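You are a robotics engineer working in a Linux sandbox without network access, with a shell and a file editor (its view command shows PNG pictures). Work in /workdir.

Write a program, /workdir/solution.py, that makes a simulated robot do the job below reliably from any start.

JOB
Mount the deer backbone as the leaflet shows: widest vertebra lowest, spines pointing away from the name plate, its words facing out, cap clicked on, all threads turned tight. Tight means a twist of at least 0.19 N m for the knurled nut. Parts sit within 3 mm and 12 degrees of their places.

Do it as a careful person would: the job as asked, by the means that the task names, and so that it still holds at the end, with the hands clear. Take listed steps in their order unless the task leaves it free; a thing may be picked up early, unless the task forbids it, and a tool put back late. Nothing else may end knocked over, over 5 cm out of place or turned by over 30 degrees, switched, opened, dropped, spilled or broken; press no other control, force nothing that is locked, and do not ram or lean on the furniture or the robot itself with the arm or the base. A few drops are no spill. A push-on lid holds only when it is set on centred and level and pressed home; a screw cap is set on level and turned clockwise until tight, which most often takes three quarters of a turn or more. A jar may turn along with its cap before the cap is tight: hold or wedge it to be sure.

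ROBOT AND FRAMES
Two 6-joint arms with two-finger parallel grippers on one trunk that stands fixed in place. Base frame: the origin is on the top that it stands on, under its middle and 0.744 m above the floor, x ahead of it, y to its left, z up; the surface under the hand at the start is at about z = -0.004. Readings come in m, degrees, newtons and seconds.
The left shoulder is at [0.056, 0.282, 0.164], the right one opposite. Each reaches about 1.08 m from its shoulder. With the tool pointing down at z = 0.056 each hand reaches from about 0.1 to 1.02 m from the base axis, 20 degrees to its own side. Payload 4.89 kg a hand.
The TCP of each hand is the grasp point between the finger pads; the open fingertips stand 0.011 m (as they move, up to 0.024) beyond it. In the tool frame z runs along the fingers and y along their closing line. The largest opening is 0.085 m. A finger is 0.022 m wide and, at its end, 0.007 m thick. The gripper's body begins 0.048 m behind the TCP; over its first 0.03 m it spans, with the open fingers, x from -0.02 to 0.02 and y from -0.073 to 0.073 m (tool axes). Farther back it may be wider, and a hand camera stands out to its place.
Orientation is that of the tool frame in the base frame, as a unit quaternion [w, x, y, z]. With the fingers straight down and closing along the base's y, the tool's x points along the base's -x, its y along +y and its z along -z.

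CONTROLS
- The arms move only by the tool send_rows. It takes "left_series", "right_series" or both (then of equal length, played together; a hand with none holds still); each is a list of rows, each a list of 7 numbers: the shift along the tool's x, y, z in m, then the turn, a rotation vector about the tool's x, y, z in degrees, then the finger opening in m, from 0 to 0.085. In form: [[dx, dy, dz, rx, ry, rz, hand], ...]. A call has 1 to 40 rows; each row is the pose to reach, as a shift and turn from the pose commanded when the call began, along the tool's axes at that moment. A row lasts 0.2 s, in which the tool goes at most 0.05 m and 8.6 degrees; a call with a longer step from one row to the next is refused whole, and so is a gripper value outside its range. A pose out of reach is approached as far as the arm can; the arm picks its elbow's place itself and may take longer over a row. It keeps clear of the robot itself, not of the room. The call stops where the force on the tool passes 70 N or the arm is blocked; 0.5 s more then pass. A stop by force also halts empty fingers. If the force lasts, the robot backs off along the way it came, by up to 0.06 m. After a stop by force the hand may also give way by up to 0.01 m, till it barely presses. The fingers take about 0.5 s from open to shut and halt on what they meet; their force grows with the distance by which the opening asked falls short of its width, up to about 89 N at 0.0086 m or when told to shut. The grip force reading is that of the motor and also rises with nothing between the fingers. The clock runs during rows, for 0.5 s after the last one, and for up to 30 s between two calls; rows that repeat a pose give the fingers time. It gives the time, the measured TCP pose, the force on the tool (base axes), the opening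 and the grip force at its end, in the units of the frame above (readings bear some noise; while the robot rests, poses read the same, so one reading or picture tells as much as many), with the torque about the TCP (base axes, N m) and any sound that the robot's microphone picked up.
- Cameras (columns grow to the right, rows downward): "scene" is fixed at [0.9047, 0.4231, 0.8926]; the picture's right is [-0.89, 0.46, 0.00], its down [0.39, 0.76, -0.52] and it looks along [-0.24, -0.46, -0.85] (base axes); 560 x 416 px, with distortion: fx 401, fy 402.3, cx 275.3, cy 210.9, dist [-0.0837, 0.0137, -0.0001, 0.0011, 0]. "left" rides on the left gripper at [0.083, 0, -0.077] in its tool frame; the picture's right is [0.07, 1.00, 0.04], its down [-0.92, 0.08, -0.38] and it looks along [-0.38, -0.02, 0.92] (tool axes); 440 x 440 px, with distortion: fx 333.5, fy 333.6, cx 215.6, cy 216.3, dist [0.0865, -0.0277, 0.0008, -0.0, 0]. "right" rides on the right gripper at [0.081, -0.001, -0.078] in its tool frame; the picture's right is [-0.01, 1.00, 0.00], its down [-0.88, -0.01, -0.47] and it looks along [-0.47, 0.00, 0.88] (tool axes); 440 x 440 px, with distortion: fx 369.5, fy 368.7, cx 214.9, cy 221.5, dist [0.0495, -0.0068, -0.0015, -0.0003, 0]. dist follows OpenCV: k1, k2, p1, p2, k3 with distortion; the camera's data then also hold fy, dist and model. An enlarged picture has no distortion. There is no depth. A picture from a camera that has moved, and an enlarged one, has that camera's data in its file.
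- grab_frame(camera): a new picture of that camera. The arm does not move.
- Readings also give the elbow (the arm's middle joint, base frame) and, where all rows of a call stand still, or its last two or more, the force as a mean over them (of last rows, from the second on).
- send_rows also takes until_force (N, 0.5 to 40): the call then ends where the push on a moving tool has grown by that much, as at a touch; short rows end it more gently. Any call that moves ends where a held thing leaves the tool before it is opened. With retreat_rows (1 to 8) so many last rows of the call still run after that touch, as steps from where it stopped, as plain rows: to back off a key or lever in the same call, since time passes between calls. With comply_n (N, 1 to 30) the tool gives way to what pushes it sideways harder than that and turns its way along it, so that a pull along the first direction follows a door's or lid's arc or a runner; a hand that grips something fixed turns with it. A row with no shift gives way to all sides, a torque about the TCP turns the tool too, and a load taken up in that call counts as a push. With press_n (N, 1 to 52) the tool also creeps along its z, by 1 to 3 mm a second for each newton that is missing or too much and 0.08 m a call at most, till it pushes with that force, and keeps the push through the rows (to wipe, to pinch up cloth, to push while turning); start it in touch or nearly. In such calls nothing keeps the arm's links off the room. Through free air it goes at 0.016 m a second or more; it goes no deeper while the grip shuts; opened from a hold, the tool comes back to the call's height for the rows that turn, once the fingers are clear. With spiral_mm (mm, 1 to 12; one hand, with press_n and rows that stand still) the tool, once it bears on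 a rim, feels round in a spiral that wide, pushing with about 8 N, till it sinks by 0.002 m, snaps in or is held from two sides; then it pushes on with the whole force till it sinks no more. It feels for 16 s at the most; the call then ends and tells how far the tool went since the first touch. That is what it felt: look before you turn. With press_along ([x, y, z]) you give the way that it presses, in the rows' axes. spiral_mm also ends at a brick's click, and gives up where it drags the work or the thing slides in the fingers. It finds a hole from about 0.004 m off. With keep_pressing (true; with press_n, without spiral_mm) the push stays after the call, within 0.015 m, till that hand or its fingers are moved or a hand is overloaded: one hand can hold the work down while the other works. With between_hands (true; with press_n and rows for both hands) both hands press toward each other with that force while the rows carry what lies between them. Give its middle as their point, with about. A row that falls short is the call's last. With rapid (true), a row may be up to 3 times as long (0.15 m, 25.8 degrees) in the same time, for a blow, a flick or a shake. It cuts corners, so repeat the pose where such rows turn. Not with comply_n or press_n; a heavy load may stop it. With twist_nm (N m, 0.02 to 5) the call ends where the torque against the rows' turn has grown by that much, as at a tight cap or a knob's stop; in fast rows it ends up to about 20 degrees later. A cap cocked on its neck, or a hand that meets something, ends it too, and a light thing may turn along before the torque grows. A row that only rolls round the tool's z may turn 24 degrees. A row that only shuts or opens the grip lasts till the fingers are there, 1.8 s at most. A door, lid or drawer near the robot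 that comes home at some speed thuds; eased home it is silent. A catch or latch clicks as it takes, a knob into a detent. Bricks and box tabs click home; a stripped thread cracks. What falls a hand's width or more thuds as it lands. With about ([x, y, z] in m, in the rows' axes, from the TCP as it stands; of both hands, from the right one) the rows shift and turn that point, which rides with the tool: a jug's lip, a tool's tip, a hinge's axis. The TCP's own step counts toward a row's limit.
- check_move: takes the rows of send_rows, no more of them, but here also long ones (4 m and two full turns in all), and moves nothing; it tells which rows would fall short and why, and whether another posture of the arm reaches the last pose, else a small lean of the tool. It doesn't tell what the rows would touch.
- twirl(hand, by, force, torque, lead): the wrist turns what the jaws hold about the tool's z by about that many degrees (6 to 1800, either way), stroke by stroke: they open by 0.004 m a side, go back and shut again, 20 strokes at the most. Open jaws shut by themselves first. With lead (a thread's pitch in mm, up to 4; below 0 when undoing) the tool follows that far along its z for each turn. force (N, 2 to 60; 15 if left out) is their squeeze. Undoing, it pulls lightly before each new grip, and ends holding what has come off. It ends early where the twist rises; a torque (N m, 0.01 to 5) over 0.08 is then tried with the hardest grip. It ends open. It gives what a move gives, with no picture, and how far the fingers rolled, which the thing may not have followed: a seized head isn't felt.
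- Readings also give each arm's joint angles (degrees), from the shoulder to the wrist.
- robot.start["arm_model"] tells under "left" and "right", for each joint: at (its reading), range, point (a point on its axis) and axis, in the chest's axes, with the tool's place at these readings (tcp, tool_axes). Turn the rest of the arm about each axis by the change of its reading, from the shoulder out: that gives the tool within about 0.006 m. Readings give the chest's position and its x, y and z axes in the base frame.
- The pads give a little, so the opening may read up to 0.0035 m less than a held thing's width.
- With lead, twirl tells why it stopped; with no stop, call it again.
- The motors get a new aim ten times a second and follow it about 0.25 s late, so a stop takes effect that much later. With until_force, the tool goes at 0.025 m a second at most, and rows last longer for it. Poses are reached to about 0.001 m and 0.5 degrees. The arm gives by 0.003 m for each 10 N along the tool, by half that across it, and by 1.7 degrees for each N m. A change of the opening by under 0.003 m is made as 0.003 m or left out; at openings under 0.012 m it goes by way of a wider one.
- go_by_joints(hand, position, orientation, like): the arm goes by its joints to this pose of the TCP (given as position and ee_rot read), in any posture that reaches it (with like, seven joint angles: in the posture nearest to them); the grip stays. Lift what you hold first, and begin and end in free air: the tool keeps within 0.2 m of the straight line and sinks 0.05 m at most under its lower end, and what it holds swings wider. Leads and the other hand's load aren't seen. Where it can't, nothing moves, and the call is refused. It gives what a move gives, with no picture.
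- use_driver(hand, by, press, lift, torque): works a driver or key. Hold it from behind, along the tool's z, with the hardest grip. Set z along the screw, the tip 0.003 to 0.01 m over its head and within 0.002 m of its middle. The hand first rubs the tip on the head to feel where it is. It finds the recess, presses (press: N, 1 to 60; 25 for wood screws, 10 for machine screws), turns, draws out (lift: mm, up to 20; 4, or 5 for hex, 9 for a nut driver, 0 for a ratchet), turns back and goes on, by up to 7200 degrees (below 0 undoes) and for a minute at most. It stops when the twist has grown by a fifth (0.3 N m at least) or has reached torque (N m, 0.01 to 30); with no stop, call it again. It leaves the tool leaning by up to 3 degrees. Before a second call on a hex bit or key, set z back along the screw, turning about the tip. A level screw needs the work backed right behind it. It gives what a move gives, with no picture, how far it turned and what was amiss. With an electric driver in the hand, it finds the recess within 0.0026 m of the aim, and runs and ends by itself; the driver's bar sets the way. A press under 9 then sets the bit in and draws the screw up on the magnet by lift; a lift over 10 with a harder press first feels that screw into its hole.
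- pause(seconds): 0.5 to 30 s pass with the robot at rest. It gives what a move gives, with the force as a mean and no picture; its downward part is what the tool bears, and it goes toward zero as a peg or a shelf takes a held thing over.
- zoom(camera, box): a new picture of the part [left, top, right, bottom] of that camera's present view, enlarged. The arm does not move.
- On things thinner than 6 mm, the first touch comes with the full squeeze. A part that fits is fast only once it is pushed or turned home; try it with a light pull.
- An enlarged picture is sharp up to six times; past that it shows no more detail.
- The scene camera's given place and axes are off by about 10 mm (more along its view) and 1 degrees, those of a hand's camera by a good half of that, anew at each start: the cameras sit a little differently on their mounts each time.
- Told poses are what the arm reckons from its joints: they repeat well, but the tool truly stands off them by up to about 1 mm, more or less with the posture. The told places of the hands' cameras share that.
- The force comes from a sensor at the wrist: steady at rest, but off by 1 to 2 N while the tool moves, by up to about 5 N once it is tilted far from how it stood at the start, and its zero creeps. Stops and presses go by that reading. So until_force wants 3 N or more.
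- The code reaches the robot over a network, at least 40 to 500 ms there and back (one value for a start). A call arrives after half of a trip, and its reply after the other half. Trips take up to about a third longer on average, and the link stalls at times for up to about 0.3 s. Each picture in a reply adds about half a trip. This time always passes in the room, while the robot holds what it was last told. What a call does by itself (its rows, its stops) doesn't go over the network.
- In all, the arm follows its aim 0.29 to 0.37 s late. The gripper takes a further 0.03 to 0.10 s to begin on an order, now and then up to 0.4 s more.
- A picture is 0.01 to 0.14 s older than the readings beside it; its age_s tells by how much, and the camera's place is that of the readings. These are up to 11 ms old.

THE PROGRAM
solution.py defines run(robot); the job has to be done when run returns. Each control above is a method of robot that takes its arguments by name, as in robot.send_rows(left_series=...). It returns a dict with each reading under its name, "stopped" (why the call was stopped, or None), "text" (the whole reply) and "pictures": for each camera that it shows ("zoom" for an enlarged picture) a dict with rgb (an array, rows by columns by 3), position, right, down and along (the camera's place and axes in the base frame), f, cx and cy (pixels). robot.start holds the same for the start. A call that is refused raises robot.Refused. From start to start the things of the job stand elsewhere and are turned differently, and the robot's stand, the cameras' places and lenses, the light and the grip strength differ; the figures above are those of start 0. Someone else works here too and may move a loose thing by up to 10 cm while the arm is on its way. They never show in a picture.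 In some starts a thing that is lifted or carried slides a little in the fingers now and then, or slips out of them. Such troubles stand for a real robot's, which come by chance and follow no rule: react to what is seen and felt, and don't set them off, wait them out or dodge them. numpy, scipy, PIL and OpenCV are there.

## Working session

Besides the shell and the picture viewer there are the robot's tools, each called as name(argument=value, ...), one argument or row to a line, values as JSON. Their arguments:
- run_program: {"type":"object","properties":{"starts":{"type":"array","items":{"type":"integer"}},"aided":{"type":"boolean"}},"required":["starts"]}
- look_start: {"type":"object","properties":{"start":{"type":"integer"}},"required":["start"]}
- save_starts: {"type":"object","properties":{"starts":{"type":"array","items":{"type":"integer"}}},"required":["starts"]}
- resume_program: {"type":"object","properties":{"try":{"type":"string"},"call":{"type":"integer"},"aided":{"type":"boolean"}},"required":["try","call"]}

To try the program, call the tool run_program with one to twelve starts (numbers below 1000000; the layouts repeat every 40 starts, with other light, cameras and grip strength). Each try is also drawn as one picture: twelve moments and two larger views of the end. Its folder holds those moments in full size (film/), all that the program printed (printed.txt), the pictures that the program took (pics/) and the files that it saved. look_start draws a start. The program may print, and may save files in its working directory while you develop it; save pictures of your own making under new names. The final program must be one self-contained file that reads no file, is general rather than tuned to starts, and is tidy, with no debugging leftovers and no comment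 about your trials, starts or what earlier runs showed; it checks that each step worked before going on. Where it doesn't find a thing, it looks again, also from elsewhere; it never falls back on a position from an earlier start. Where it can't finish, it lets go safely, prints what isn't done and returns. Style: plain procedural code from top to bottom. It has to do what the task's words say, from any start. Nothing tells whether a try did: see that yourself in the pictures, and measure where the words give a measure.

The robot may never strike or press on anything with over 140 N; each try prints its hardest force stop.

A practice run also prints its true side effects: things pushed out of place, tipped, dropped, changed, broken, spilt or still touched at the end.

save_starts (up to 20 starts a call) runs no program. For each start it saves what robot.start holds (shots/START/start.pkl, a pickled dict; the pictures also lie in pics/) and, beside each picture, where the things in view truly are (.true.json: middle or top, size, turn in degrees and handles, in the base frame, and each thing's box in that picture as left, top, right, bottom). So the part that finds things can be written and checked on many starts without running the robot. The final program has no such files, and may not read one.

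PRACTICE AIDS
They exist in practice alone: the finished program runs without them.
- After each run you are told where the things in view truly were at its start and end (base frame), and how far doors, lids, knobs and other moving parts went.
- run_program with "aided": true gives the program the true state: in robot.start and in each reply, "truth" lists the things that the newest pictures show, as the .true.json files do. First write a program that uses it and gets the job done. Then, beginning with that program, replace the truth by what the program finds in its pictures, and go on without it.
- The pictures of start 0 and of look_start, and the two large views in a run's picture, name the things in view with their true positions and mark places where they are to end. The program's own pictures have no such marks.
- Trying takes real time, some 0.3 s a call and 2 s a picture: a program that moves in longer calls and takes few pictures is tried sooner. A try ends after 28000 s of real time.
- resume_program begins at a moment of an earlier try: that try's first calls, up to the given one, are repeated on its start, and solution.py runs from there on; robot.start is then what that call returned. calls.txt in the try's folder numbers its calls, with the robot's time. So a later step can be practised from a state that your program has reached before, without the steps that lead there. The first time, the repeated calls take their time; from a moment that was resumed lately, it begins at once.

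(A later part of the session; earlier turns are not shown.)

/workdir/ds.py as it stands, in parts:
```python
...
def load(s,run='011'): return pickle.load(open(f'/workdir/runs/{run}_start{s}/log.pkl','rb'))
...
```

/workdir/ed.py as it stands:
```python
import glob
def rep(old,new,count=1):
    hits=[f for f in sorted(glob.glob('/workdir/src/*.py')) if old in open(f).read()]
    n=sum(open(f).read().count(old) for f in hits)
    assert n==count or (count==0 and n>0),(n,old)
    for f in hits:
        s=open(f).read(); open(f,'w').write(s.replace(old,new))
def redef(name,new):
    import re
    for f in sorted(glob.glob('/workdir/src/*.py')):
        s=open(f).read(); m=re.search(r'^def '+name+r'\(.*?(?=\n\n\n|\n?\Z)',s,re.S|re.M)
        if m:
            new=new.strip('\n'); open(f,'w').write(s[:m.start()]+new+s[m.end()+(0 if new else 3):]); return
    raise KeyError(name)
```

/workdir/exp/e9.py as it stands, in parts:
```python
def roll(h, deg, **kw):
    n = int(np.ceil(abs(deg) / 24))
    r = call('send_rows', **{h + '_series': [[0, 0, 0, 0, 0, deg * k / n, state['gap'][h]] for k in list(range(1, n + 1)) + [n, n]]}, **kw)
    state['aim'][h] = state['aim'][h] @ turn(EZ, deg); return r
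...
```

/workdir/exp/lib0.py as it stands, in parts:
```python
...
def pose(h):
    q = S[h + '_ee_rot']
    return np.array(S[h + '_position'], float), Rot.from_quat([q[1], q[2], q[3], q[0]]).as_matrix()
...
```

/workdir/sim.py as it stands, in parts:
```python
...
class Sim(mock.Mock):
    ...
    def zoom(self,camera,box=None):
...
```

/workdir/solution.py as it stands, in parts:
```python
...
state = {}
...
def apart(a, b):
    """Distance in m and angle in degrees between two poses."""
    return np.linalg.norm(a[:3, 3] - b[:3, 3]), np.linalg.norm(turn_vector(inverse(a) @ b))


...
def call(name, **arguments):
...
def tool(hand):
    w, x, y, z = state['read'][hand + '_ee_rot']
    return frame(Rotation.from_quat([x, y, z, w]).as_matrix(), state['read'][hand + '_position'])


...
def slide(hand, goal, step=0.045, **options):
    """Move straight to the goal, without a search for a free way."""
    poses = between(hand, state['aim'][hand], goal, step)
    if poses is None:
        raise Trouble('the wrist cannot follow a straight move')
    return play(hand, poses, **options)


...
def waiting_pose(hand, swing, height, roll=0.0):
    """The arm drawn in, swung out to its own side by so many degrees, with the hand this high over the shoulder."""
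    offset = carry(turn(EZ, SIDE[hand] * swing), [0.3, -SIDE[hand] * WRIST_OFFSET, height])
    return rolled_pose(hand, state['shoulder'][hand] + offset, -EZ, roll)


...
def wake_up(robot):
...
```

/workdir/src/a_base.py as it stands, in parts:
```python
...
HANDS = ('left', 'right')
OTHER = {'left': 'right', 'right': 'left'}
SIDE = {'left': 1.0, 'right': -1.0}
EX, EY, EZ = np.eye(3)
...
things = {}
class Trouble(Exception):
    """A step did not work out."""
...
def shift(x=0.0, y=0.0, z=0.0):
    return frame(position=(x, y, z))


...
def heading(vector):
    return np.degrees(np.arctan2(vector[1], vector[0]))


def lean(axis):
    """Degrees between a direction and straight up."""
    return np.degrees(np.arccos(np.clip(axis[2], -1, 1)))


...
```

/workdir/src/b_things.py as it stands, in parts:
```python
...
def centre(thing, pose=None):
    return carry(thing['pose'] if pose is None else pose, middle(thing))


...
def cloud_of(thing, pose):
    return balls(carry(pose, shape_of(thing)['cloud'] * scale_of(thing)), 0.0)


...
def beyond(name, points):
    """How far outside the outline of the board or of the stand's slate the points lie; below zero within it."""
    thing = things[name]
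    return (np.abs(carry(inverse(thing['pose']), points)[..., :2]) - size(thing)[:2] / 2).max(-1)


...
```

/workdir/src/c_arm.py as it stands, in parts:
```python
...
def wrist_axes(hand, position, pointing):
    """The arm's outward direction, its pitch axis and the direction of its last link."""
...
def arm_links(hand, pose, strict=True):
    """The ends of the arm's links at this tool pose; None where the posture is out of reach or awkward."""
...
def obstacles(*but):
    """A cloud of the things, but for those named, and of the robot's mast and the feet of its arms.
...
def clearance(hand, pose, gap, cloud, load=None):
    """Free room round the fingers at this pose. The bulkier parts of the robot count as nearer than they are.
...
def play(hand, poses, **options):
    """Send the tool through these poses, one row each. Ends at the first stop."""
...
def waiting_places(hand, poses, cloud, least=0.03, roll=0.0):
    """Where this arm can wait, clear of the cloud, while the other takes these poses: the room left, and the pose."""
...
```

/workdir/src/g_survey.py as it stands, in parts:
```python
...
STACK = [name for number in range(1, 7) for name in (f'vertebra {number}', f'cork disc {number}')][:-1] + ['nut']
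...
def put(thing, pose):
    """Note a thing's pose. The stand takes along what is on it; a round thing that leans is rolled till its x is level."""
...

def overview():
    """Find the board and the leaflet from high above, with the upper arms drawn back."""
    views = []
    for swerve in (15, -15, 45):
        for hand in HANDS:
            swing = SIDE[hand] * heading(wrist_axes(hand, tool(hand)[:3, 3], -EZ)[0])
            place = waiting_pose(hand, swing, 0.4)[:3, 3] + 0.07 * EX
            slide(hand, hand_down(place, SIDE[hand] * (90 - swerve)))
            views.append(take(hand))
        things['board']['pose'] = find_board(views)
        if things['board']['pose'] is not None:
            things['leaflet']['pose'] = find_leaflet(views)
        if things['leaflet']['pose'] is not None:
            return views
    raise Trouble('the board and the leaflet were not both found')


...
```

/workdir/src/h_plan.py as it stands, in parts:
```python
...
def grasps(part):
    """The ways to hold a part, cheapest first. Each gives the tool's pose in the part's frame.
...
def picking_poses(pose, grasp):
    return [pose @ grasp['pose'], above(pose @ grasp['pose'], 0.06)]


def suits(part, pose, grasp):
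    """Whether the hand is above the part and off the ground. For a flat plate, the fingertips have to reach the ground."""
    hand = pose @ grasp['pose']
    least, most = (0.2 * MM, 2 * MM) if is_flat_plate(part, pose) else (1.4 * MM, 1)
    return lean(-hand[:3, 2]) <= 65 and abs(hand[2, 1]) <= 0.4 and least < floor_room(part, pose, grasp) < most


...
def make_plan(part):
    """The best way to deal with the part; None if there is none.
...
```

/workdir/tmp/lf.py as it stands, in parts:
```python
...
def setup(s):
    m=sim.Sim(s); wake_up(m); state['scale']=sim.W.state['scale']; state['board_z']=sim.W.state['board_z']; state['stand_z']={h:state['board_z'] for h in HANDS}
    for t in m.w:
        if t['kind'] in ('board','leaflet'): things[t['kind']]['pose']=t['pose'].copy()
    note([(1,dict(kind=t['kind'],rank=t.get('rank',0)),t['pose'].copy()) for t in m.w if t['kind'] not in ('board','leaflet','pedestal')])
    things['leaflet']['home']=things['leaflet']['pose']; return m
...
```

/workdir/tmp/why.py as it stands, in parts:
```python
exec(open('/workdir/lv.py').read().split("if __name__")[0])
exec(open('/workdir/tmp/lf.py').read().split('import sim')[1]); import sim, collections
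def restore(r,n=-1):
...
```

```bash
cd /workdir && cat all.sh sim.py mock.py; cat tmp/pl8.py; cat tmp/lf.py; cat res.py
```

```text
#!/bin/bash
# all.sh starts... : oracle mock on two cores
cd /workdir; export OMP_NUM_THREADS=1
printf '%s\n' "$@" | xargs -P2 -I{} sh -c 'OR=${OR-1} python sim.py {} > tmp/out{}.txt 2>&1'
for s in "$@"; do grep -v '^t ' tmp/out$s.txt | grep -v 'Not mounted: \[\]' | uniq -c | cut -c1-170; done
"""Offline stand-in: renders the nominal shapes, with crude grasping. Catches logic errors only."""
import sys,glob,time,pickle,os,types
import numpy as np, cv2
import mock
from scipy.spatial import ConvexHull
def load_src(extra=()):
    m=types.ModuleType('sol')
    for f in sorted(glob.glob('/workdir/src/*.py'))+list(extra): exec(compile(open(f).read(),f,'exec'),m.__dict__)
    return m
W=load_src()
shift,turn,upright,carry,inverse,EX,EY,EZ,MM=W.shift,W.turn,W.upright,W.carry,W.inverse,W.EX,W.EY,W.EZ,W.MM
KIND={'slate':'stand','loin ':'bone','cork ':'disc','name ':'plate','knurl':'nut','acorn':'cap'}
COL=dict(stand=(70,72,85),bone=(215,205,175),disc=(160,110,70),nut=(170,140,50),cap=(35,35,38),plate=(150,110,40),holder=(120,80,50),pedestal=(90,70,50),leaflet=(250,250,245),board=(60,95,80))
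HULLS={}
def hulls(t):
    key=(t['kind'],t['rank'] if t['kind']=='bone' else None)
    if key not in HULLS:
        s,m=W.KINDS[t['kind']][0](*([t['rank']] if t['kind']=='bone' else []))
        HULLS[key]=([ConvexHull(x*MM) for x in s],m)
    return HULLS[key]
class Sim(mock.Mock):
    def __init__(self,s,seed=0,events=()):
        super().__init__(s); self.rng=rng=np.random.default_rng(s+100*seed); T=self.truth; self.events=list(events)
        st=[t for t in T if 'slate' in t['name']][0]; W.state.update(scale=st['size'][2]/0.2513,board_z=st['foot_top_z'][0]); z=W.state['board_z']
        self.w=w=[]
        for t in T:
            k=KIND.get(t['name'][:5])
            if not k: continue
            th=dict(kind=k,name=k,rank=int(round((126.3-1000*t['size'][0]/W.state['scale'])/14.6)),on=False); c=np.array(t['centre'])
            if k=='stand': th['pose']=upright([c[0],c[1],z],t['yaw'])
            elif k=='cap': th['pose']=upright(c,t['yaw'])@turn(EX,-90)@shift(*-W.middle(th))
            else: th['pose']=upright(c,t['yaw'])@shift(*-W.middle(th))
            w.append(th)
            if k=='disc': w.append(dict(kind='pedestal',pose=th['pose'].copy()))
            if k=='plate': w.append(dict(kind='holder',pose=upright([c[0],c[1],z],t['yaw'])))
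        b=[t for t in T if 'board' in t['name']]; l=[t for t in T if 'leaflet' in t['name']]
        if l: L=upright([*l[0]['centre'][:2],z-0.009],l[0]['yaw'])@shift(y=-0.0965)
        if b: B=upright([*b[0]['centre'][:2],z],b[0]['yaw'])
        if not b and not l:
            P=np.array([t['pose'][:2,3] for t in w],np.float32); (x,y),(a,c),yaw=cv2.minAreaRect(P); yaw=(yaw if a>c else yaw+90)%180; B=upright([x,y,z],yaw)
        if not l: L=B@shift(-0.02,0.205,-0.009)
        elif not b: B=L@shift(0.03,-0.2,0.009)
        if s==0: L=upright([0.224,-0.165,z-0.009],105)@shift(y=-0.0965)
        if os.path.exists(f'/workdir/tmp/bl{s}.pkl'):
            B,L=pickle.load(open(f'/workdir/tmp/bl{s}.pkl','rb')); B[2,3]=z; L[2,3]=z-0.009
        w+=[dict(kind='board',pose=B),dict(kind='leaflet',pose=L)]
        self.by={t['kind']:t for t in w}; self.home=L.copy()
        self.err={h:shift(*rng.normal(0,0.004,3))@turn(rng.normal(0,0.45,3),1) for h in self.T}
        self.held={h:None for h in self.T}; self.stack=30.5*MM*W.state['scale']; self.turned=0; self.clicked=False; self.heard=None; self.F={h:0 for h in self.T}; self.Q={h:0 for h in self.T}
        self.log=[]
    def reply(self,stopped=None):
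        r=super().reply(); r['stopped']=stopped
        for h in self.T: r[h+'_wrist_force']=[0,0,self.F[h]]; r[h+'_ft_torque']=[0,0,self.Q[h]]
        if self.heard: r['heard']=self.heard; self.heard=None
        return r
    def send_rows(self,left_series=None,right_series=None,**kw):
        h='left' if left_series else 'right'; rows=left_series or right_series; g0=self.gap[h]; T0=self.T[h].copy(); stopped=None; k=W.state['scale']
        super().send_rows(left_series,right_series); g=self.gap[h]; T=self.T[h]; stand=self.by['stand']['pose']
        if 'until_force' in kw: self.t+=max(0,np.linalg.norm(T[:3,3]-T0[:3,3])/0.025-0.2*len(rows))
        self.log.append((h,[T0@shift(*r[:3])@turn(r[3:6],1) for r in rows],g,self.held[h] and self.held[h][0]))
        if self.held[h] is None and g<g0-0.002:
            for t in self.w:
                if t['kind'] in ('stand','board','holder','pedestal'): continue
                p=carry(inverse(T)@t['pose'],np.vstack([W.shape_of(t)['cloud'],*([W.line([x,y,0],[x,y,0.0314],0.0005) for x in (-.0292,.0292) for y in (-.0015,.0015)] if t['kind']=='plate' else []),*W.shape_of(t)['solids']])*W.scale_of(t)); m=(abs(p[:,0])<(0.02 if t['kind']=='leaflet' else 0.011))&(p[:,2]<W.fingertip(g))&(p[:,2]>-0.015)&(abs(p[:,1])<g0/2)
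                if m.any() and np.ptp(p[m,1])+0.001>g:
                    t['pose']=T@shift(y=-(p[m,1].max()+p[m,1].min())/2)@inverse(T)@t['pose'] if not t.get('on') else t['pose']
                    self.held[h]=(t,inverse(T)@t['pose'],np.ptp(p[m,1])); break
        self.F[h]=0; self.Q[h]=0
        if self.held[h]:
            t,rel,wd=self.held[h]
            if t.get('on') and t['kind']=='nut':
                if g<wd:
                    d=rows[-1][5]; room=2900-self.turned
                    if 'twist_nm' in kw and d>room+12: self.T[h]=T0@turn(EZ,room+12); d=room+12; stopped='twist'
                    self.turned+=d; self.Q[h]=0.008*max(0,self.turned-2900); t['pose']=stand@shift(z=self.stack+0.006*max(0,1-self.turned/2900))
                    self.F[h]=max(0,(t['pose'][2,3]-(T@rel)[2,3])*8000) if self.turned>=2900 else 0
            elif not t.get('on'): t['pose']=T@rel
            if g<wd+0.001:
                self.gap[h]=max(g,wd-0.002)
                if not t.get('on') and t['kind']!='leaflet':
                    low=W.cloud_of(t,t['pose'])[:,2].min()-W.state['board_z']; loc=inverse(stand)@t['pose']
                    if t['kind']=='plate' and np.hypot(loc[0,3],loc[1,3]-W.SLOT_Y*k)<0.002: low=loc[2,3]-W.SLOT_FLOOR*k
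                    if t['kind']=='cap' and np.hypot(*loc[:2,3])<0.002: low=loc[2,3]-(W.ROD_TOP-0.007)*k
                    if 'until_force' in kw and low<0: self.T[h]=shift(z=-low)@T; t['pose']=self.T[h]@rel; stopped='touch'
                    for e in list(self.events):
                        if e[0]=='slip' and e[1]==t['kind'] and t['pose'][2,3]>0.1:
                            self.events.remove(e); self.release(t); self.held[h]=None; self.gap[h]=g; stopped='the thing left the tool'
            else: self.held[h]=None; self.release(t)
        else:
            cap=self.by['cap']
            if cap['on'] and np.linalg.norm(T[:2,3]-cap['pose'][:2,3])<0.01:
                pen=cap['pose'][2,3]+W.size(cap)[2]-(T[2,3]-(W.fingertip(0) if g<0.003 else -0.048))
                if 'until_force' in kw and pen>0.001: self.T[h]=shift(z=pen-0.001)@T; pen=0.001; stopped='touch'
                self.F[h]=max(0,pen*5000)
                if self.F[h]>30 and not self.clicked: self.clicked=True; self.heard='snap'
            for e in list(self.events):
                t=self.by[e[1]]
                if e[0]=='move' and np.linalg.norm(T[:3,3]-t['pose'][:3,3])<0.1:
                    self.events.remove(e); t['pose']=shift(*e[2])@t['pose']
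        return self.reply(stopped)
    def release(self,t):
        if t.get('on'): return
        stand=self.by['stand']['pose']; loc=inverse(stand)@t['pose']; k=W.state['scale']
        if t['kind']=='leaflet': t['pose']=upright([*t['pose'][:2,3],self.home[2,3]],W.heading(t['pose'][:3,0])); print('  SIM leaflet at',np.round(W.apart(t['pose'],self.home),3))
        elif t['kind']=='plate' and np.hypot(loc[0,3],loc[1,3]-W.SLOT_Y*k)<0.004 or np.hypot(*loc[:2,3])<0.004:
            os.environ.get('OR') or print('  SIM mounted',t['kind'],t['rank'] if t['kind']=='bone' else '',(loc[:3,3]*1000).round(1),W.turn_vector(loc).round(1),'t',round(self.t)); t['on']=True
            if t['kind'] in ('bone','disc'): t['pose']=stand@shift(z=self.stack); self.stack+=W.size(t)[2]
            if t['kind']=='nut': t['pose']=stand@shift(z=self.stack+0.006)
        else:
            R=t['pose'][:3,:3]; c=W.centre(t); z=R[:,2]*np.sign(R[2,2]); side=W.unit(EZ-R[2,2]*R[:,2])
            up={'plate':z if z[2]>0.997 else R[:,1]*np.sign(R[2,1]),'cap':side}.get(t['kind'],side if z[2]<0.2 else z)
            t['pose']=shift(*c)@turn(W.unit(np.cross(up,EZ)),W.lean(up))@shift(*-c)@t['pose']
            low=W.cloud_of(t,t['pose'])[:,2].min()-W.state['board_z']; t['pose']=shift(z=-low)@t['pose']; print('  SIM released',t['kind'],'from',round(low,4),'up',t['pose'][2,:3].round(1))
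    def zoom(self,camera,box=None):
        self.pics+=1; self.t+=0.4; p=dict(self.start['pictures'][camera]); n=p['rgb'].shape[0]
        if box is None: box=[0,0,n,n]; key=camera
        else: key='zoom'
        if min(box)<0 or max(box)>n: raise self.Refused(f'box {box}')
        m=n/(box[2]-box[0]); C=self.T[camera]@self.mount[camera]
        p.update(right=C[:3,0],down=C[:3,1],along=C[:3,2],position=C[:3,3],f=p['f']*m,cx=(p['cx']+.5-box[0])*m-.5,cy=(p['cy']+.5-box[1])*m-.5)
        im=self.render(C@self.err[camera],2*p['f'],2*p['cx']+.5,2*p['cy']+.5,2*n)
        im=cv2.GaussianBlur(cv2.resize(im,(n,n),interpolation=cv2.INTER_AREA),(0,0),0.8)
        p['rgb']=np.clip(im+self.rng.normal(0,2,im.shape),0,255).astype(np.uint8)
        return dict(pictures={key:p},stopped=None)
    def render(self,C,f,cx,cy,n):
        im=np.empty((n,n,3),np.float32); im[:]=(150,110,50); Z=np.full((n,n),9,np.float32); B=inverse(C); light=B[:3,:3]@W.unit(np.array([0.4,0.3,1]))
        u=((np.arange(n)-cx)/f).astype(np.float32); v=((np.arange(n)-cy)/f).astype(np.float32)
        def paint(polys,planes,cols):
            clipped=[]
            for P in polys:
                if P[:,2].min()<0.02:
                    Q=[]
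                    for a,b in zip(P,np.roll(P,-1,0)):
                        if a[2]>=0.02: Q.append(a)
                        if (a[2]>=0.02)!=(b[2]>=0.02): Q.append(a+(b-a)*(0.02-a[2])/(b[2]-a[2]))
                    P=np.array(Q).reshape(-1,3)
                clipped.append(P[:,:2]/P[:,2:]*f+[cx,cy])
            if not clipped: return
            A=np.vstack(clipped)
            if not len(A): return
            x0,y0=np.clip(A.min(0),0,n).astype(int); x1,y1=np.clip(A.max(0)+2,0,n).astype(int)
            if x1<=x0 or y1<=y0: return
            I=np.zeros((y1-y0,x1-x0),np.int32)
            for i,P in enumerate(clipped):
                if len(P): cv2.fillConvexPoly(I,np.round((P-[x0,y0])*16).astype(np.int32),i+1,cv2.LINE_8,4)
            r,c=np.nonzero(I); e=planes[I[r,c]-1]; i=I[r,c]-1; r+=y0; c+=x0
            z=-e[:,3]/np.minimum(e[:,0]*u[c]+e[:,1]*v[r]+e[:,2],-1e-6); ok=z<Z[r,c]
            Z[r[ok],c[ok]]=z[ok]; im[r[ok],c[ok]]=cols[i[ok]]
        for t in self.w:
            M=B@t['pose']; k=W.scale_of(t); H,marks=hulls(t); c=carry(M,W.middle(t)); R=np.linalg.norm(W.size(t))/2
            if c[2]>R and (np.abs(c[:2]/c[2]*f+[cx,cy]-n/2)>n/2+1.5*f*R/(c[2]-R)).any(): continue
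            for j,h in enumerate(H):
                N=h.equations[:,:3]@M[:3,:3].T; d=h.equations[:,3]*k-N@M[:3,3]; fr=d>1e-5; P=carry(M,h.points*k)
                col=np.array((170,130,50) if t['kind']=='stand' and j else COL[t['kind']])
                paint(P[h.simplices[fr]],np.c_[N,d][fr],col*(0.5+0.5*np.clip(N[fr]@light,0,1))[:,None])
            for j,(loop,nor,dep) in enumerate(marks+([(np.array([[u,-1.5,z0],[u+1.2,-1.5,z0],[u+1.2,-1.5,z1],[u,-1.5,z1]]),-EY,0.01) for a,z0,z1 in ((11.4,21,26),(18,12.2,16.6)) for u in np.arange(-a,a,2.4)] if t['kind']=='plate' else [])):
                N=M[:3,:3]@nor; P=carry(M,loop*MM*k); d=-N@(P[0]+N*(dep*k+0.1+0.1*(dep>0))*MM)
                col=np.array(COL[t['kind']])*(0.25 if dep else 1.4 if t['kind'] in ('plate','cap') else 0.65)
                if d>0: paint([P],np.array([[*N,d]]),col[None])
        return im
def mixed(n,events=()):
    rng=np.random.default_rng(n); K=list(range(17))+[18,19]; a,b,c=rng.choice(K,3)
    B,C=Sim(b),Sim(c); m=Sim(a,events=events); F=m.by['board']['pose']; z=W.state['board_z']
    w=[m.by['board'],m.by['leaflet']]; W.things['board']=w[0]
    def moved(src,kinds):
        out=[]
        for t in src.w:
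            if t['kind'] in kinds: out.append(dict(t,pose=F@inverse(src.by['board']['pose'])@t['pose']))
        return out
    def cl(t): c=W.cloud_of(t,t['pose']); return c[c[:,2]<z+0.04]
    feet=np.vstack([W.balls(np.array([0.056,y,0])+W.rectangle(0.13,0.13,0),0.022) for y in(-.282,.282)])
    def free(t,g): return W.cloud_distance(cl(t),np.vstack([cl(o) for o in w[1:]]+[feet]))>g
    w+=moved(B,('disc','pedestal','plate','holder'))
    st=m.by['stand']
    while True:
        st['pose']=F@upright([rng.uniform(-.03,.21),rng.uniform(-.04,.115),0],rng.uniform(0,360))
        if free(st,0.012): break
    w.append(st)
    for t in moved(B,('cap',))+moved(C,('nut','bone')):
        p0=t['pose'].copy(); c0=W.centre(t)
        for k in range(999):
            t['pose']=shift(*rng.normal(0,0.002*k,2))@shift(*c0)@turn(EZ,rng.uniform(0,360))@shift(*-c0)@p0
            P=W.cloud_of(t,t['pose'])[:,:3]; t['pose']=shift(z=W.ground(W.centre(t))-P[:,2].min())@t['pose']
            if free(t,0.015) and not 0<W.beyond('board', W.centre(t))<0.015 and W.beyond('board', W.centre(t))<(0.04 if t['kind']!='bone' else 0): break
        w.append(t)
    m.w=w; m.by={t['kind']:t for t in w}; print('  MIX',a,b,c,'stand',(st['pose'][:2,3]*1000).round(),round(W.heading((inverse(F)@st['pose'])[:3,0]))); return m
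def oracle(S,m):
    m.render=lambda C,f,cx,cy,n: np.zeros((8,8,3),np.float32)
    S.develop=lambda v: dict(v,tones=np.zeros((440,440,3),np.float32),glare=np.zeros((440,440),bool),open=np.ones(v['rgb'].shape[:2],bool))
    parts=[t for t in m.w if t['kind'] not in ('board','leaflet','pedestal')]
    def fit(thing,guess,views,doubt,reach=0,others=(),calibrate=(),scale_doubt=0):
        if calibrate: S.state['scale']=W.state['scale']
        F=views[0]['tool'] if S.DBG['stack'][-1]=='measure_hold' else np.eye(4)
        t=min((t for t in m.w if t['kind']==thing['kind']),key=lambda t:np.linalg.norm(t['pose'][:3,3]-(F@guess)[:3,3]))
        p=inverse(F)@t['pose']
        if thing['kind'] in ('nut','bone') and p[:3,2]@guess[:3,2]<0: return guess,np.full(len(views),0.45)
        if thing['kind'] in S.ROUND: p=W.frame(guess[:3,:3],p[:3,3])
        return (p,np.full(len(views),0.8)) if W.apart(p,guess)[0]<0.02 else (guess,np.full(len(views),0.1))
    S.fit=fit; S.matches=lambda th,g,*a:[(0.5,g[0])]
    S.find_board=S.refit_board=lambda *a: m.by['board']['pose'].copy(); S.find_leaflet=lambda *a: m.by['leaflet']['pose'].copy()
    S.unexplained=lambda v,but:[t['pose'][:3,3] for t in S.placed(*but)]
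    S.spots=lambda v,known:np.array([p for p in (S.project(v,W.centre(t)*[1,1,0]) for t in parts if all(np.linalg.norm(t['pose'][:3,3]-k)>0.001 for k in known)) if (p>20).all() and (p<420).all()]).reshape(-1,2)
    S.recognise=lambda kinds,v,px,reach=0.03:[(0.8,dict(kind=t['kind'],rank=t.get('rank',0)),t['pose'].copy()) for t in parts if t['kind'] in kinds and not t.get('on') and np.linalg.norm((S.on_level(v,px,S.state['board_z'])-W.centre(t))[:2])<reach+0.01]
if __name__=='__main__':
    os.chdir('/workdir/tmp')
    ev=eval(os.environ.get('EV','()'))
    for s in map(int,sys.argv[1:]):
        S=load_src(os.environ.get('EXP','').split()+['/workdir/exp/dbg.py']); m=(Sim if s<100 else mixed)(s,events=ev); t=time.time(); del m.start['truth']
        if os.environ.get('OR'): oracle(S,m)
        os.makedirs(f'/workdir/tmp/s{s}',exist_ok=True); os.chdir(f'/workdir/tmp/s{s}'); os.system('rm -f noway*')
        try: S.run(m)
        finally: print('START',s,'sim time',round(m.t),'calls',m.n,'pics',m.pics,'cpu',round(time.time()-t,1),'on',sum(bool(t.get('on')) for t in m.w),'leaflet',np.round(W.apart(m.by['leaflet']['pose'],m.home),3))
import pickle, json, sys, runpy, time
import numpy as np
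from scipy.spatial.transform import Rotation as Rot
def load_truth(s):
    T=json.load(open(f'/workdir/shots/{s}/pics/000_scene.true.json'))['things']
    return T
class Mock:
    class Refused(Exception): pass
    def __init__(self, s):
        self.start = pickle.load(open(f'/workdir/shots/{s}/start.pkl','rb')); self.truth = load_truth(s); self.start['truth'] = self.truth
        self.T = {}; self.gap = {}; self.mount = {}; self.t = 0; self.n = 0; self.pics = 0; self.mock = True
        for h in ('left','right'):
            q = self.start[h+'_ee_rot']; T = np.eye(4); T[:3,:3] = Rot.from_quat(q[1:]+q[:1]).as_matrix(); T[:3,3] = self.start[h+'_position']
            self.T[h] = T; self.gap[h] = 0.085
            p = self.start['pictures'][h]; C = np.eye(4); C[:3,:] = np.c_[p['right'],p['down'],p['along'],p['position']]
            self.mount[h] = np.linalg.inv(T) @ C
    def reply(self):
        r = dict(t=self.t, stopped=None, text='')
        for h in self.T:
            q = Rot.from_matrix(self.T[h][:3,:3]).as_quat().round(3)
            r.update({h+'_position': list(self.T[h][:3,3].round(4)), h+'_ee_rot': [q[3],*q[:3]], h+'_wrist_force':[0,0,0], h+'_ft_torque':[0,0,0], h+'_finger_gap': self.gap[h], h+'_grip_force':60})
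        return r
    def send_rows(self, left_series=None, right_series=None, **kw):
        self.n += 1
        for h, rows in (('left',left_series),('right',right_series)):
            if rows is None: continue
            if not 1 <= len(rows) <= 40: raise self.Refused('rows')
            prev = np.eye(4)
            for r in rows:
                D = np.eye(4); D[:3,3] = r[:3]; D[:3,:3] = Rot.from_rotvec(r[3:6], degrees=True).as_matrix()
                d = np.linalg.inv(prev) @ D; rv = Rot.from_matrix(d[:3,:3]).as_rotvec(degrees=True)
                lim = 24 if np.linalg.norm(rv[:2]) < 0.01 and np.linalg.norm(d[:2,3]) < 1e-4 else 8.6
                if np.linalg.norm(d[:3,3]) > 0.05 or np.linalg.norm(rv) > lim or not 0 <= r[6] <= 0.085: raise self.Refused(f'step {d[:3,3]} {rv} {r[6]}')
                prev = D
            self.T[h] = self.T[h] @ prev; self.gap[h] = r[6]; n = len(rows)
        self.t += 0.2*n + 0.75
        return self.reply()
    def zoom(self, camera, box=None):
        self.pics += 1
        p = dict(self.start['pictures'][camera])
        if box is not None and (box[0] < 0 or box[1] < 0 or box[2] > p['rgb'].shape[1] or box[3] > p['rgb'].shape[0]): raise self.Refused(f'box {box}')
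        if camera != 'scene':
            C = self.T[camera] @ self.mount[camera]; p.update(right=C[:3,0],down=C[:3,1],along=C[:3,2],position=C[:3,3])
        return dict(pictures={'zoom' if box else camera: p}, truth=self.truth, stopped=None)
    def grab_frame(self, camera): return self.zoom(camera)
    def pause(self, seconds): self.t += seconds; return self.reply()
    def check_move(self, **kw): return dict(text='', stopped=None)
if __name__ == '__main__':
    import os; os.chdir('/workdir/tmp')
    for s in map(int, sys.argv[1:]):
        m = Mock(s); t = time.time()
        runpy.run_path('/workdir/solution.py')['run'](m)
        print('start', s, 'sim time', round(m.t), 'calls', m.n, 'pics', m.pics, 'cpu', round(time.time()-t,1))
exec(open('/workdir/tmp/pl2.py').read().split("if __name__=='__main__':\n  rng")[0])
import glob
for d in sorted(glob.glob('/workdir/runs/0[12]*_start*/log.pkl')):
    d=d[:-8]
    if int(d.split('/')[-1][:3])<int(sys.argv[1]): continue
    L=open_log(d); ns=[v['n'] for v in L['views'] if 'hover_over_rod' in v['tag']]
    if not ns: continue
    v=L['views'][ns[0]]; use(L,ns[0]); state.update({k:L['fixed'][k] for k in ('shoulder','mount','lens')}); state['load']=dict.fromkeys(HANDS); state['gap']={'left':0.,'right':0.}
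    state['read']={h+'_finger_gap':0. for h in HANDS}
    out=[]
    for H in (v['hand'],OTHER[v['hand']]):
        O=OTHER[H]; t0=time.process_time(); z=rod_tip()[2]
        if clearance(H,over_rod(H,z+0.045,-164),0.04,obstacles())<0.001: out.append(f'{H[0]}: no hover'); continue
        sweep=np.vstack([arm_cloud(H,over_rod(H,z+dz,r)) for dz in (0,0.05) for r in range(-160,161,40)])
        P=steadying_poses(O,sweep)
        W=sorted(waiting_places(O,[over_rod(H,z+.045,-164)],obstacles()),key=lambda e:-e[0])
        state['aim']={O:W[0][1]}
        cloud=np.vstack([obstacles(),arm_cloud(H,over_rod(H,z+.045,-164))])
        k=next((k for k,p in enumerate(P[:8]) if next(free_ways(O,p@STAND_OFF,cloud),None)),None)
        s=f'{H[0]}: {len(P)} poses, way {k}'
        if k is not None: p=P[k]; s+=f" tilt {lean(-p[:3,2]):.0f} room {clearance(O,p,0.,obstacles('stand'))*1000:.0f} lee {cloud_distance(arm_cloud(O,p),sweep)*1000:.0f}"
        out.append(s+f' {time.process_time()-t0:.0f}s')
    print(d[-12:],br(things['stand']['pose']),' | '.join(out),flush=True)
exec(open('/workdir/dev.py').read())
import sim
def setup(s):
    m=sim.Sim(s); wake_up(m); state['scale']=sim.W.state['scale']; state['board_z']=sim.W.state['board_z']; state['stand_z']={h:state['board_z'] for h in HANDS}
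    for t in m.w:
        if t['kind'] in ('board','leaflet'): things[t['kind']]['pose']=t['pose'].copy()
    note([(1,dict(kind=t['kind'],rank=t.get('rank',0)),t['pose'].copy()) for t in m.w if t['kind'] not in ('board','leaflet','pedestal')])
    things['leaflet']['home']=things['leaflet']['pose']; return m
def top(arms=(),extra=(),label=''):
    im=np.full((420,560,3),255,np.uint8); px=lambda p:(int(280-p[1]*400),int(380-p[0]*400))
    b=things['board']; cv2.polylines(im,[np.array([px(p) for p in carry(b['pose'],rectangle(*size(b)[:2],0))])],True,(0,150,0))
    for p in obstacles(): cv2.circle(im,px(p),int(p[3]*400),(int(min(255,p[2]*900)),0,0) if p[3]==0 and p[2]>0 else (150,150,150),-1)
    for c in extra:
        for p in c: cv2.circle(im,px(p),1,(255,0,255),-1)
    for h,pose in arms:
        for p in arm_cloud(h,pose): cv2.circle(im,px(p),int(p[3]*400),(0,100,255) if p[2]-p[3]<0.27 else (190,220,255),1)
    return (label,im)
# res.py RUN_START CALL [extra.py] : build a dbg solution that goes on from that call with the logged state
import sys,pickle,base64,re,os,zlib,numpy as np
run,s=sys.argv[1].split('_'); c=int(sys.argv[2]); d=f'/workdir/runs/{run}_start{s}'
L=pickle.load(open(d+'/log.pkl','rb'))
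t=max(float(l.split()[0]) for l in open(d+'/log.txt') if re.match(r'\s*[\d.]+ c\d+',l) and int(re.match(r'\s*[\d.]+ c(\d+)',l).group(1))<=c)
later=[v for v in L['views'] if v['t']>t]
v=later[0] if later else L['views'][-1]
if 'fixed' in L: fixed=L['fixed']
else:
    exec(open('/workdir/dev.py').read()); wake_up(mock.Mock(int(s)))
    fixed={k:state[k] for k in ('shoulder','mount')}; fixed['lens']={h:{k:(np.zeros_like(x) if k=='rgb' else x) for k,x in p.items() if k in ('rgb','f','cx','cy','dist')} for h,p in state['lens'].items()}
blob=dict(things=v['things'],state=dict(fixed,**{k:v[k] for k in ('scale','correction','board_z','stand_z')}))
print([n for n,t in v['things'].items() if t['mounted']][-1:],'lost',[n for n,t in v['things'].items() if t['pose'] is None])
open('/workdir/exp/_resume.py','w').write(f'''

import base64, pickle, zlib
def wake_up(robot):
    blob = pickle.loads(zlib.decompress(base64.b64decode({base64.b64encode(zlib.compress(pickle.dumps(blob)))!r})))
    state.clear(); things.clear(); things.update(blob['things']); state.update(blob['state'])
    state.update(robot=robot, load=dict.fromkeys(HANDS), read={{k: v for k, v in robot.pause(seconds=0.5).items() if k.startswith(HANDS)}})
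    state.update(heard='', misses=[], surveyed=True)
    for thing in things.values(): thing.setdefault('seen_by', [])
    state['aim'] = {{hand: tool(hand) for hand in HANDS}}
    state['gap'] = {{hand: min(WIDE_OPEN, opening(hand)) for hand in HANDS}}
def survey(): pass
_persist = persist
def persist(step, record, key, tries): return record.get(key) or _persist(step, record, key, tries)
'''+(open(sys.argv[3]).read() if len(sys.argv)>3 else ''))
os.system('/workdir/build.sh dbg exp/_resume.py')
```

```bash
cd /workdir && cat > exp/flip.py <<'P'


def run(robot):
    wake_up(robot)
    hand = 'right'
    J = lambda: state['read'][hand + '_joint angles']
    print(J())
    slide('left', waiting_pose('left', 25, 0.5))
    for swing, height in ((-16, 0.4), (-16, 0.5), (0, 0.5), (10, 0.3)):
        goal = waiting_pose(hand, swing, height)
        x, y, z, w = Rotation.from_matrix(goal[:3, :3]).as_quat()
        try:
            r = call('go_by_joints', hand=hand, position=goal[:3, 3].tolist(), orientation=[w, x, y, z], like=[J()[0], -20, 0, 70, 50, 90, 0])
            print(r['text']); print(J(), apart(tool(hand), goal)); break
        except Trouble as e:
            print(swing, height, e)
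P
cat src/*.py exp/flip.py > solution.py
```

```text
(no output)
```

run_program(
  starts=[33],
  aided=true,
)

```text
start 33: the program ran to its end; ended at 9 s after 2 calls; force stops 0; side effects: none; picture: runs/038_start33/film.png
truly, at the start (base frame, m): slate specimen stand middle [0.434, -0.041, 0.132], turned 54.0 degrees; loin vertebra middle [0.685, -0.083, 0.019], turned 96.0 degrees; cork disc middle [0.324, 0.183, 0.015], turned 153.0 degrees; loin vertebra middle [0.699, -0.317, 0.019], turned -40.0 degrees; cork disc middle [0.278, 0.227, 0.015], turned 139.0 degrees; loin vertebra middle [0.537, -0.151, 0.018], turned 42.0 degrees; cork disc middle [0.222, 0.269, 0.015], turned -15.0 degrees; loin vertebra middle [0.305, -0.007, 0.018], turned 131.0 degrees; cork disc middle [0.279, 0.132, 0.015], turned -46.0 degrees; loin vertebra middle [0.777, -0.175, 0.017], turned -104.0 degrees; cork disc middle [0.228, 0.178, 0.015], turned 149.0 degrees; loin vertebra middle [0.366, -0.171, 0.017], turned 158.0 degrees; name plate middle [0.403, 0.143, 0.02], turned -22.0 degrees; knurled nut middle [0.224, 0.046, 0.011], turned -69.0 degrees; acorn cap middle [0.189, 0.235, 0.012], turned -159.0 degrees; backbone leaflet middle [0.292, -0.313, 0.128], turned 144.0 degrees
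truly, at the end (base frame, m): slate specimen stand middle [0.434, -0.041, 0.132], turned 54.0 degrees; loin vertebra middle [0.685, -0.083, 0.019], turned 96.0 degrees; cork disc middle [0.324, 0.183, 0.015], turned 153.0 degrees; loin vertebra middle [0.699, -0.317, 0.019], turned -40.0 degrees; cork disc middle [0.278, 0.227, 0.015], turned 139.0 degrees; loin vertebra middle [0.537, -0.151, 0.018], turned 42.0 degrees; cork disc middle [0.222, 0.269, 0.015], turned -15.0 degrees; loin vertebra middle [0.305, -0.007, 0.018], turned 131.0 degrees; cork disc middle [0.279, 0.132, 0.015], turned -46.0 degrees; loin vertebra middle [0.777, -0.175, 0.017], turned -104.0 degrees; cork disc middle [0.228, 0.178, 0.015], turned 149.0 degrees; loin vertebra middle [0.366, -0.171, 0.017], turned 158.0 degrees; name plate middle [0.403, 0.143, 0.02], turned -22.0 degrees; knurled nut middle [0.224, 0.046, 0.011], turned -69.0 degrees; acorn cap middle [0.189, 0.235, 0.012], turned -159.0 degrees
[16.4, 4.4, 0.0, 83.6, 268.0, -90.0, -163.6]
t: 8.9
left_position: [0.3885, 0.4247, 0.6644]
left_ee_rot: [-0.001, -0.214, 0.977, 0.002]
left_wrist_force: [0.3, -0.1, -0.7]
left_ft_torque: [0.02, 0.03, 0.0]
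left_finger_gap: 0.0852
left_grip_force: 0.1
left_joint angles: [-24.7, -3.7, 0.0, 39.3, 35.5, 90.3, 0.1]
left_elbow: [0.038, 0.402, 0.588]
right_position: [0.3114, -0.2084, 0.5639]
right_ee_rot: [0.001, -0.139, 0.99, 0.001]
right_wrist_force: [0.3, 0.1, -0.3]
right_ft_torque: [0.01, 0.06, -0.01]
right_finger_gap: 0.0852
right_grip_force: 0.1
right_joint angles: [15.9, -15.8, 0.0, 69.4, 53.7, 89.9, 0.0]
right_elbow: [-0.0541, -0.4451, 0.573]
chest position: [-0.0002, 0.0002, 0.1641]
chest axes: [[1.0, 0.0, 0.0], [0.0, 1.0, 0.0], [0.0, 0.0, 1.0]]
[15.9, -15.8, 0.0, 69.4, 53.7, 89.9, 0.0] (np.float64(0.000273260886040846), np.float64(0.16283099543262763))
```

```bash
cd /workdir && cat > tmp/e1.py <<'P'
from ed import *
rep('''def overview():
    """Find the board and the leaflet from high above, with the upper arms drawn back."""
    views = []
    for swerve in (15, -15, 45):
        for hand in HANDS:
            swing = SIDE[hand] * heading(wrist_axes(hand, tool(hand)[:3, 3], -EZ)[0])
            place = waiting_pose(hand, swing, 0.4)[:3, 3] + 0.07 * EX
''','''def joints(hand):
    return state['read'][hand + '_joint angles']


def unfold_wrist(hand):
    """An arm may start with its wrist folded back. Raise it, and turn it by its joints to the posture of arm_links."""
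    rise = max(0, 0.4 - tool(hand)[2, 3])
    play(hand, [shift(z=z) @ state['aim'][hand] for z in np.linspace(0, rise, 8)])
    for swing, height in itertools.product((-joints(hand)[0], 0, 25), (0.4, 0.5, 0.3)):
        place = waiting_pose(hand, swing, height)
        try:
            call('go_by_joints', hand=hand, position=place[:3, 3].tolist(), like=[-swing, -15, 0, 70, 55, 90, 0],
                 orientation=np.roll(Rotation.from_matrix(place[:3, :3]).as_quat(), 1).tolist())
        except Trouble as trouble:
            print('Trying again:', trouble)
        state['aim'][hand] = tool(hand)
        if joints(hand)[5] > 0:
            return
    raise Trouble(f'the {hand} wrist stays folded back')


def overview():
    """Find the board and the leaflet from high above, with the upper arms drawn back."""
    views = []
    for swerve in (15, -15, 45):
        for hand in sorted(HANDS, key=lambda hand: joints(hand)[5] < 0):
            if joints(hand)[5] < 0:
                unfold_wrist(hand)
            place = waiting_pose(hand, -joints(hand)[0], 0.4)[:3, 3] + 0.07 * EX
''')
P
PYTHONPATH=. python tmp/e1.py; python - <<'P'
import re
s=open('/workdir/mock.py').read()
s=s.replace("h+'_grip_force':60})","h+'_grip_force':60})\n            sd=1 if h=='left' else -1; d=self.T[h][:2,3]-[0.06,0.42*sd]; r[h+'_joint angles']=[-sd*np.degrees(np.arctan2(d[1],d[0])+sd*np.arcsin(min(1,0.134/np.hypot(*d)))),0,0,90,90,90,0]")
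s=s.replace("self.mount[h] = np.linalg.inv(T) @ C","self.mount[h] = np.linalg.inv(T) @ C; self.start[h+'_joint angles'][5]=90")
open('/workdir/mock.py','w').write(s)
P
cat tmp/pl2.py; cat dev.py; ls tmp/bl*.pkl
```

```text
import sys
exec(open('/workdir/lv.py').read().split("if __name__")[0])
def br(x): return f'<{x[0,3]*1000:.0f} {x[1,3]*1000:.0f} y{heading(x[:3,0]):.0f} l{lean(x[:3,2]):.0f}>'
def at(L,name):
    n=max(v['n'] for v in L['views'] if v['things'][name]['pose'] is not None and not v['things'][name]['mounted'] and 'look_closely' in v['tag'] and v['things']['stand']['pose'] is not None)
    use(L,n); state.update({k:L['fixed'][k] for k in ('shoulder','mount','lens')}); state['load']=dict.fromkeys(HANDS)
if __name__=='__main__':
  rng=np.random.default_rng(1)
  for d in sys.argv[1:]:
    L=open_log(d)
    for name,rests in (('nut',[(180,0),(90,0),(54,0)]),('vertebra 2',[(180,0),(90,4),(-90,45)]),('vertebra 6',[(180,0),(90,10),(-90,65)]),('name plate',[(90,0),(-90,0)]),('cork disc 2',[(0,0)]),('cap',[(0,0)])):
        for ax,ay in rests:
            out=[]; t0=time.process_time()
            for k in range(5):
                at(L,name); part=things[name]; cloud=obstacles(name)
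                while True:
                    p=carry(things['board']['pose'],[rng.uniform(-.3,.3),rng.uniform(-.13,.13),0])
                    rest=turn(EZ,rng.uniform(0,360))@turn(EY,ay)@turn(EX,ax)@shift(*-middle(part)); rest=shift(*p)@shift(z=-cloud_of(part,rest)[:,2].min())@rest
                    if cloud_distance(cloud_of(part,rest),cloud)>0.006 and np.linalg.norm((p-things['stand']['pose'][:3,3])[:2])>0.075: break
                put(part,rest); pl=make_plan(part)
                out.append('NONE' if pl is None else f"{pl['hand'][0]}{pl['cost']:.0f}{'r%d'%lean(pl['rest'][:3,2]) if 'rest' in pl else 'M'}/t{lean(-pl['grasp']['pose'][:3,2]):.0f}/w{pl['grasp']['width']*1000:.0f}")
            print(d,name,(ax,ay),*out,f'cpu {time.process_time()-t0:.0f}',flush=True)
# exec'd by dev scripts: loads the sources and dataset helpers
import sys,glob,time,pickle; sys.path.insert(0,'/workdir')
from ds import load, show
import mock
for _f in sorted(glob.glob('/workdir/src/*.py')): exec(compile(open(_f).read(),_f,'exec'))
np.set_printoptions(precision=2,suppress=True,linewidth=170)
STARTS=(1,3,4,5,7,8,12,13,18)
KIND = {'slate': 'stand', 'loin ': 'bone', 'cork ': 'disc', 'name ': 'plate', 'knurl': 'nut', 'acorn': 'cap'}
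def kind_of(t): return KIND.get(t['name'][:5]) or ('leaflet' if 'leaflet' in t['name'] else 'board' if 'board' in t['name'] else None)
def thing_of(t):
    k=kind_of(t); th=dict(kind=k,name=k)
    if k=='bone': th['rank']=int(round((126.3-1000*t['size'][0]/state['scale'])/14.6))
    return th
def true_pose(t):
    th=thing_of(t); c=np.array(t['centre'])
    if th['kind']=='stand': return upright([c[0],c[1],t['foot_top_z'][0]],t['yaw'])
    if th['kind']=='board': return upright(c,t['yaw'])
    if th['kind']=='leaflet': return upright([c[0],c[1],t['foot_top_z'][0]],t['yaw'])@shift(y=-0.0965)
    if th['kind']=='cap' and t['tilt']>45: return upright(c,t['yaw'])@turn(EX,-90)@shift(*-middle(th))
    return upright(c,t['yaw'])@shift(*-middle(th))
def open_start(s,run='011',cal=True):
    wake_up(mock.Mock(s)); L=load(s,run)
    st=[t for t in L['truth'] if 'slate' in t['name']][0]; state['scale']=st['size'][2]/0.2513; state['board_z']=st['foot_top_z'][0]
    L['stand']=true_pose(st)
    if cal:
        c=pickle.load(open(f'/workdir/tmp/cal{s}.pkl','rb')); state['scale']=c['scale']; state['correction']=c['correction']; L['stand_fit']=c['pose']
    for v in L['views']: develop(v)
    return L
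def draw(v,things,count=400):
    im=v['rgb'].copy(); im[~v['open']]//=2
    for th,pose in things:
        for u in outline(th,pose,v,count)['pixels']: cv2.circle(im,tuple((u*16).round().astype(int)),14,(255,0,255),-1,cv2.LINE_AA,4)
    return im
def err(pose,true): return np.r_[1000*(pose[:3,3]-true[:3,3]),turn_vector(pose@inverse(true))]
def nearest_truth(v,kind):
    c=[t for t in v['truth'] if kind_of(t)==kind]
    return min(c,key=lambda t:np.linalg.norm(project(v,np.array(t['centre']))-220)+1000*np.linalg.norm(camera(v)[:3,3]-t['centre'])) if c else None
tmp/bl0.pkl
tmp/bl1.pkl
tmp/bl10.pkl
tmp/bl12.pkl
tmp/bl13.pkl
tmp/bl14.pkl
tmp/bl15.pkl
tmp/bl18.pkl
tmp/bl19.pkl
tmp/bl2.pkl
tmp/bl3.pkl
tmp/bl4.pkl
tmp/bl5.pkl
tmp/bl6.pkl
tmp/bl7.pkl
tmp/bl8.pkl
tmp/bl9.pkl
```

```bash
cd /workdir && python - <<'P'
import json,numpy as np
for n in range(36):
    if n==17: continue
    T=json.load(open(f'shots/{n}/pics/000_scene.true.json'))['things']
    b=[t for t in T if 'board' in t['name'] or 'leaflet' in t['name']]
    near=[(t['name'][:5],np.round(t['centre'][:2],3).tolist(),round(float(np.hypot(t['centre'][0]-.06,abs(t['centre'][1])-.42)),3)) for t in T if np.hypot(t['centre'][0]-.06,abs(t['centre'][1])-.42)<0.26 or np.hypot(*t['centre'][:2])<0.22 and 'leaf' not in t['name']]
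    print(n,len(T),[round(x['yaw']) for x in b],near)
P
ls runs/036_start32/pics | tail -8; tail -30 runs/036_start32/calls.txt | tr '\n' ' '
```

```text
0 16 [103] []
1 16 [124] [('acorn', [0.256, 0.322], 0.219)]
2 16 [82] []
3 16 [89] []
4 16 [93] []
5 16 [79] []
6 16 [129] [('cork ', [0.265, 0.279], 0.249), ('acorn', [0.184, 0.229], 0.228)]
7 16 [80] []
8 16 [123] []
9 15 [] []
10 16 [98] []
11 16 [88] []
12 16 [134] [('cork ', [0.239, 0.245], 0.25), ('acorn', [0.085, 0.21], 0.211), ('backb', [0.241, -0.293], 0.221)]
13 16 [93] []
14 16 [131] [('cork ', [0.272, 0.297], 0.245)]
15 16 [88] []
16 16 [126] [('acorn', [0.216, 0.296], 0.199)]
18 16 [83] []
19 16 [96] []
20 16 [82] []
21 16 [86] []
22 16 [96] []
23 16 [95] []
24 16 [104] []
25 16 [123] [('acorn', [0.295, 0.344], 0.247)]
26 16 [102] []
27 16 [137, 132] [('cork ', [0.248, 0.26], 0.247), ('backb', [0.168, -0.248], 0.203)]
28 16 [89] []
29 16 [93] []
30 16 [103] []
31 15 [] []
32 16 [122] [('acorn', [0.138, 0.317], 0.129)]
33 16 [144] [('cork ', [0.222, 0.269], 0.221), ('acorn', [0.189, 0.235], 0.226), ('backb', [0.292, -0.313], 0.255)]
34 16 [96] []
35 16 [76] []
614_zoom.json
614_zoom.png
615_zoom.json
615_zoom.png
618_zoom.json
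618_zoom.png
620_zoom.json
620_zoom.png
539 931.6 s zoom 540 931.7 s zoom 541 940.7 s send_rows 542 940.8 s zoom 543 940.9 s zoom 544 949.4 s send_rows 545 949.5 s zoom 546 949.5 s zoom 547 958.4 s send_rows 548 958.5 s zoom 549 958.6 s zoom 550 966.9 s send_rows 551 967.0 s zoom 552 967.1 s zoom 553 975.6 s send_rows 554 975.7 s zoom 555 975.8 s zoom 556 984.2 s send_rows 557 984.3 s zoom 558 984.4 s zoom 559 992.8 s send_rows 560 992.9 s zoom 561 993.0 s zoom 562 999.6 s send_rows 563 1002.8 s send_rows 564 1002.9 s zoom 565 1005.0 s send_rows 566 1005.0 s zoom 567 1008.6 s send_rows 568 1011.6 s send_rows 
```

```bash
cd /workdir && python - <<'P'
import cv2,glob,numpy as np
fs=sorted(glob.glob('runs/036_start32/pics/*zoom.png'))[-6:]
ims=[cv2.resize(cv2.imread(f),(420,420)) for f in fs]
cv2.imwrite('tmp/m.png',np.vstack([np.hstack(ims[:3]),np.hstack(ims[3:])]))
P
cat > tmp/c32.py <<'P'
exec(open('/workdir/tmp/lf.py').read())
m=setup(32)
for n in STACK: things[n]['mounted']=True
put(things['stand'],things['stand']['pose'])
cap=things['cap']; pose=cap['pose']; cloud=np.vstack([obstacles('cap','leaflet'),cloud_of(cap,pose)])
print('beyond',beyond('board',centre(cap)))
seen=set()
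for g in grasps(cap):
    P=pose@g['pose']; key=(round(heading(P[:3,0])),round(lean(-P[:3,2])),round(g['width']*1000))
    if not suits(cap,pose,g) or key in seen: continue
    seen.add(key)
    out=[]
    for h in HANDS:
        ps=picking_poses(pose,g)
        room=min(clearance(h,p,g['gap'],cloud) for p in ps)
        out.append(f"{h[0]} {room*1000:.0f} wait {len(list(waiting_places(OTHER[h],ps,cloud_of(things['leaflet'],things['leaflet']['pose']),0.045))) if room>0 else ''}")
    print(key,'leans to',round(heading(-P[:3,2])),*out)
print(make_plan(cap))
P
OMP_NUM_THREADS=1 python tmp/c32.py
```

```text
beyond 0.04152996867197689
(-63, 0, 14) leans to -153 l -1000 wait  r -13 wait 
(117, 0, 14) leans to -153 l -1000 wait  r -63 wait 
(-63, 20, 14) leans to 117 l -1000 wait  r -60 wait 
(-153, 0, 18) leans to -63 l -1000 wait  r -18 wait 
(27, 0, 18) leans to 117 l -1000 wait  r -18 wait 
(117, 20, 14) leans to 117 l -1000 wait  r -76 wait 
(-63, 35, 14) leans to 117 l -1000 wait  r -97 wait 
(-138, 0, 18) leans to -48 l -1000 wait  r -16 wait 
(-123, 0, 18) leans to -33 l -1000 wait  r -19 wait 
(-108, 0, 18) leans to -18 l -1000 wait  r -12 wait 
(-93, 0, 18) leans to -3 l -1000 wait  r -14 wait 
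(-78, 0, 18) leans to 12 l -1000 wait  r -19 wait 
(-63, 0, 18) leans to 27 l -1000 wait  r -14 wait 
(-48, 0, 18) leans to 42 l -1000 wait  r -12 wait 
(-33, 0, 18) leans to 57 l -1000 wait  r -18 wait 
(-18, 0, 18) leans to 72 l -1000 wait  r -17 wait 
(-3, 0, 18) leans to 87 l -1000 wait  r -8 wait 
(12, 0, 18) leans to 102 l -1000 wait  r -17 wait 
(42, 0, 18) leans to 132 l -1000 wait  r -16 wait 
(57, 0, 18) leans to 147 l -1000 wait  r -19 wait 
(72, 0, 18) leans to 162 l -1000 wait  r -1000 wait 
(87, 0, 18) leans to 177 l -1000 wait  r -16 wait 
(102, 0, 18) leans to -168 l -1000 wait  r -44 wait 
(117, 0, 18) leans to -153 l -1000 wait  r -64 wait 
(132, 0, 18) leans to -138 l -1000 wait  r -62 wait 
(147, 0, 18) leans to -123 l -1000 wait  r -53 wait 
(162, 0, 18) leans to -108 l -1000 wait  r -25 wait 
(177, 0, 18) leans to -93 l -1000 wait  r -8 wait 
(-168, 0, 18) leans to -78 l -1000 wait  r -17 wait 
(117, 33, 14) leans to 117 l -1000 wait  r -92 wait 
(-153, 30, 18) leans to -153 l -1000 wait  r -18 wait 
(27, 30, 18) leans to 27 l -1000 wait  r -13 wait 
(-153, 45, 18) leans to -153 l -1000 wait  r -19 wait 
(27, 45, 18) leans to 27 l -1000 wait  r -19 wait 
(-153, 50, 18) leans to 27 l -52 wait  r -8 wait 
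(27, 50, 18) leans to -153 l -1000 wait  r -25 wait 
None
```

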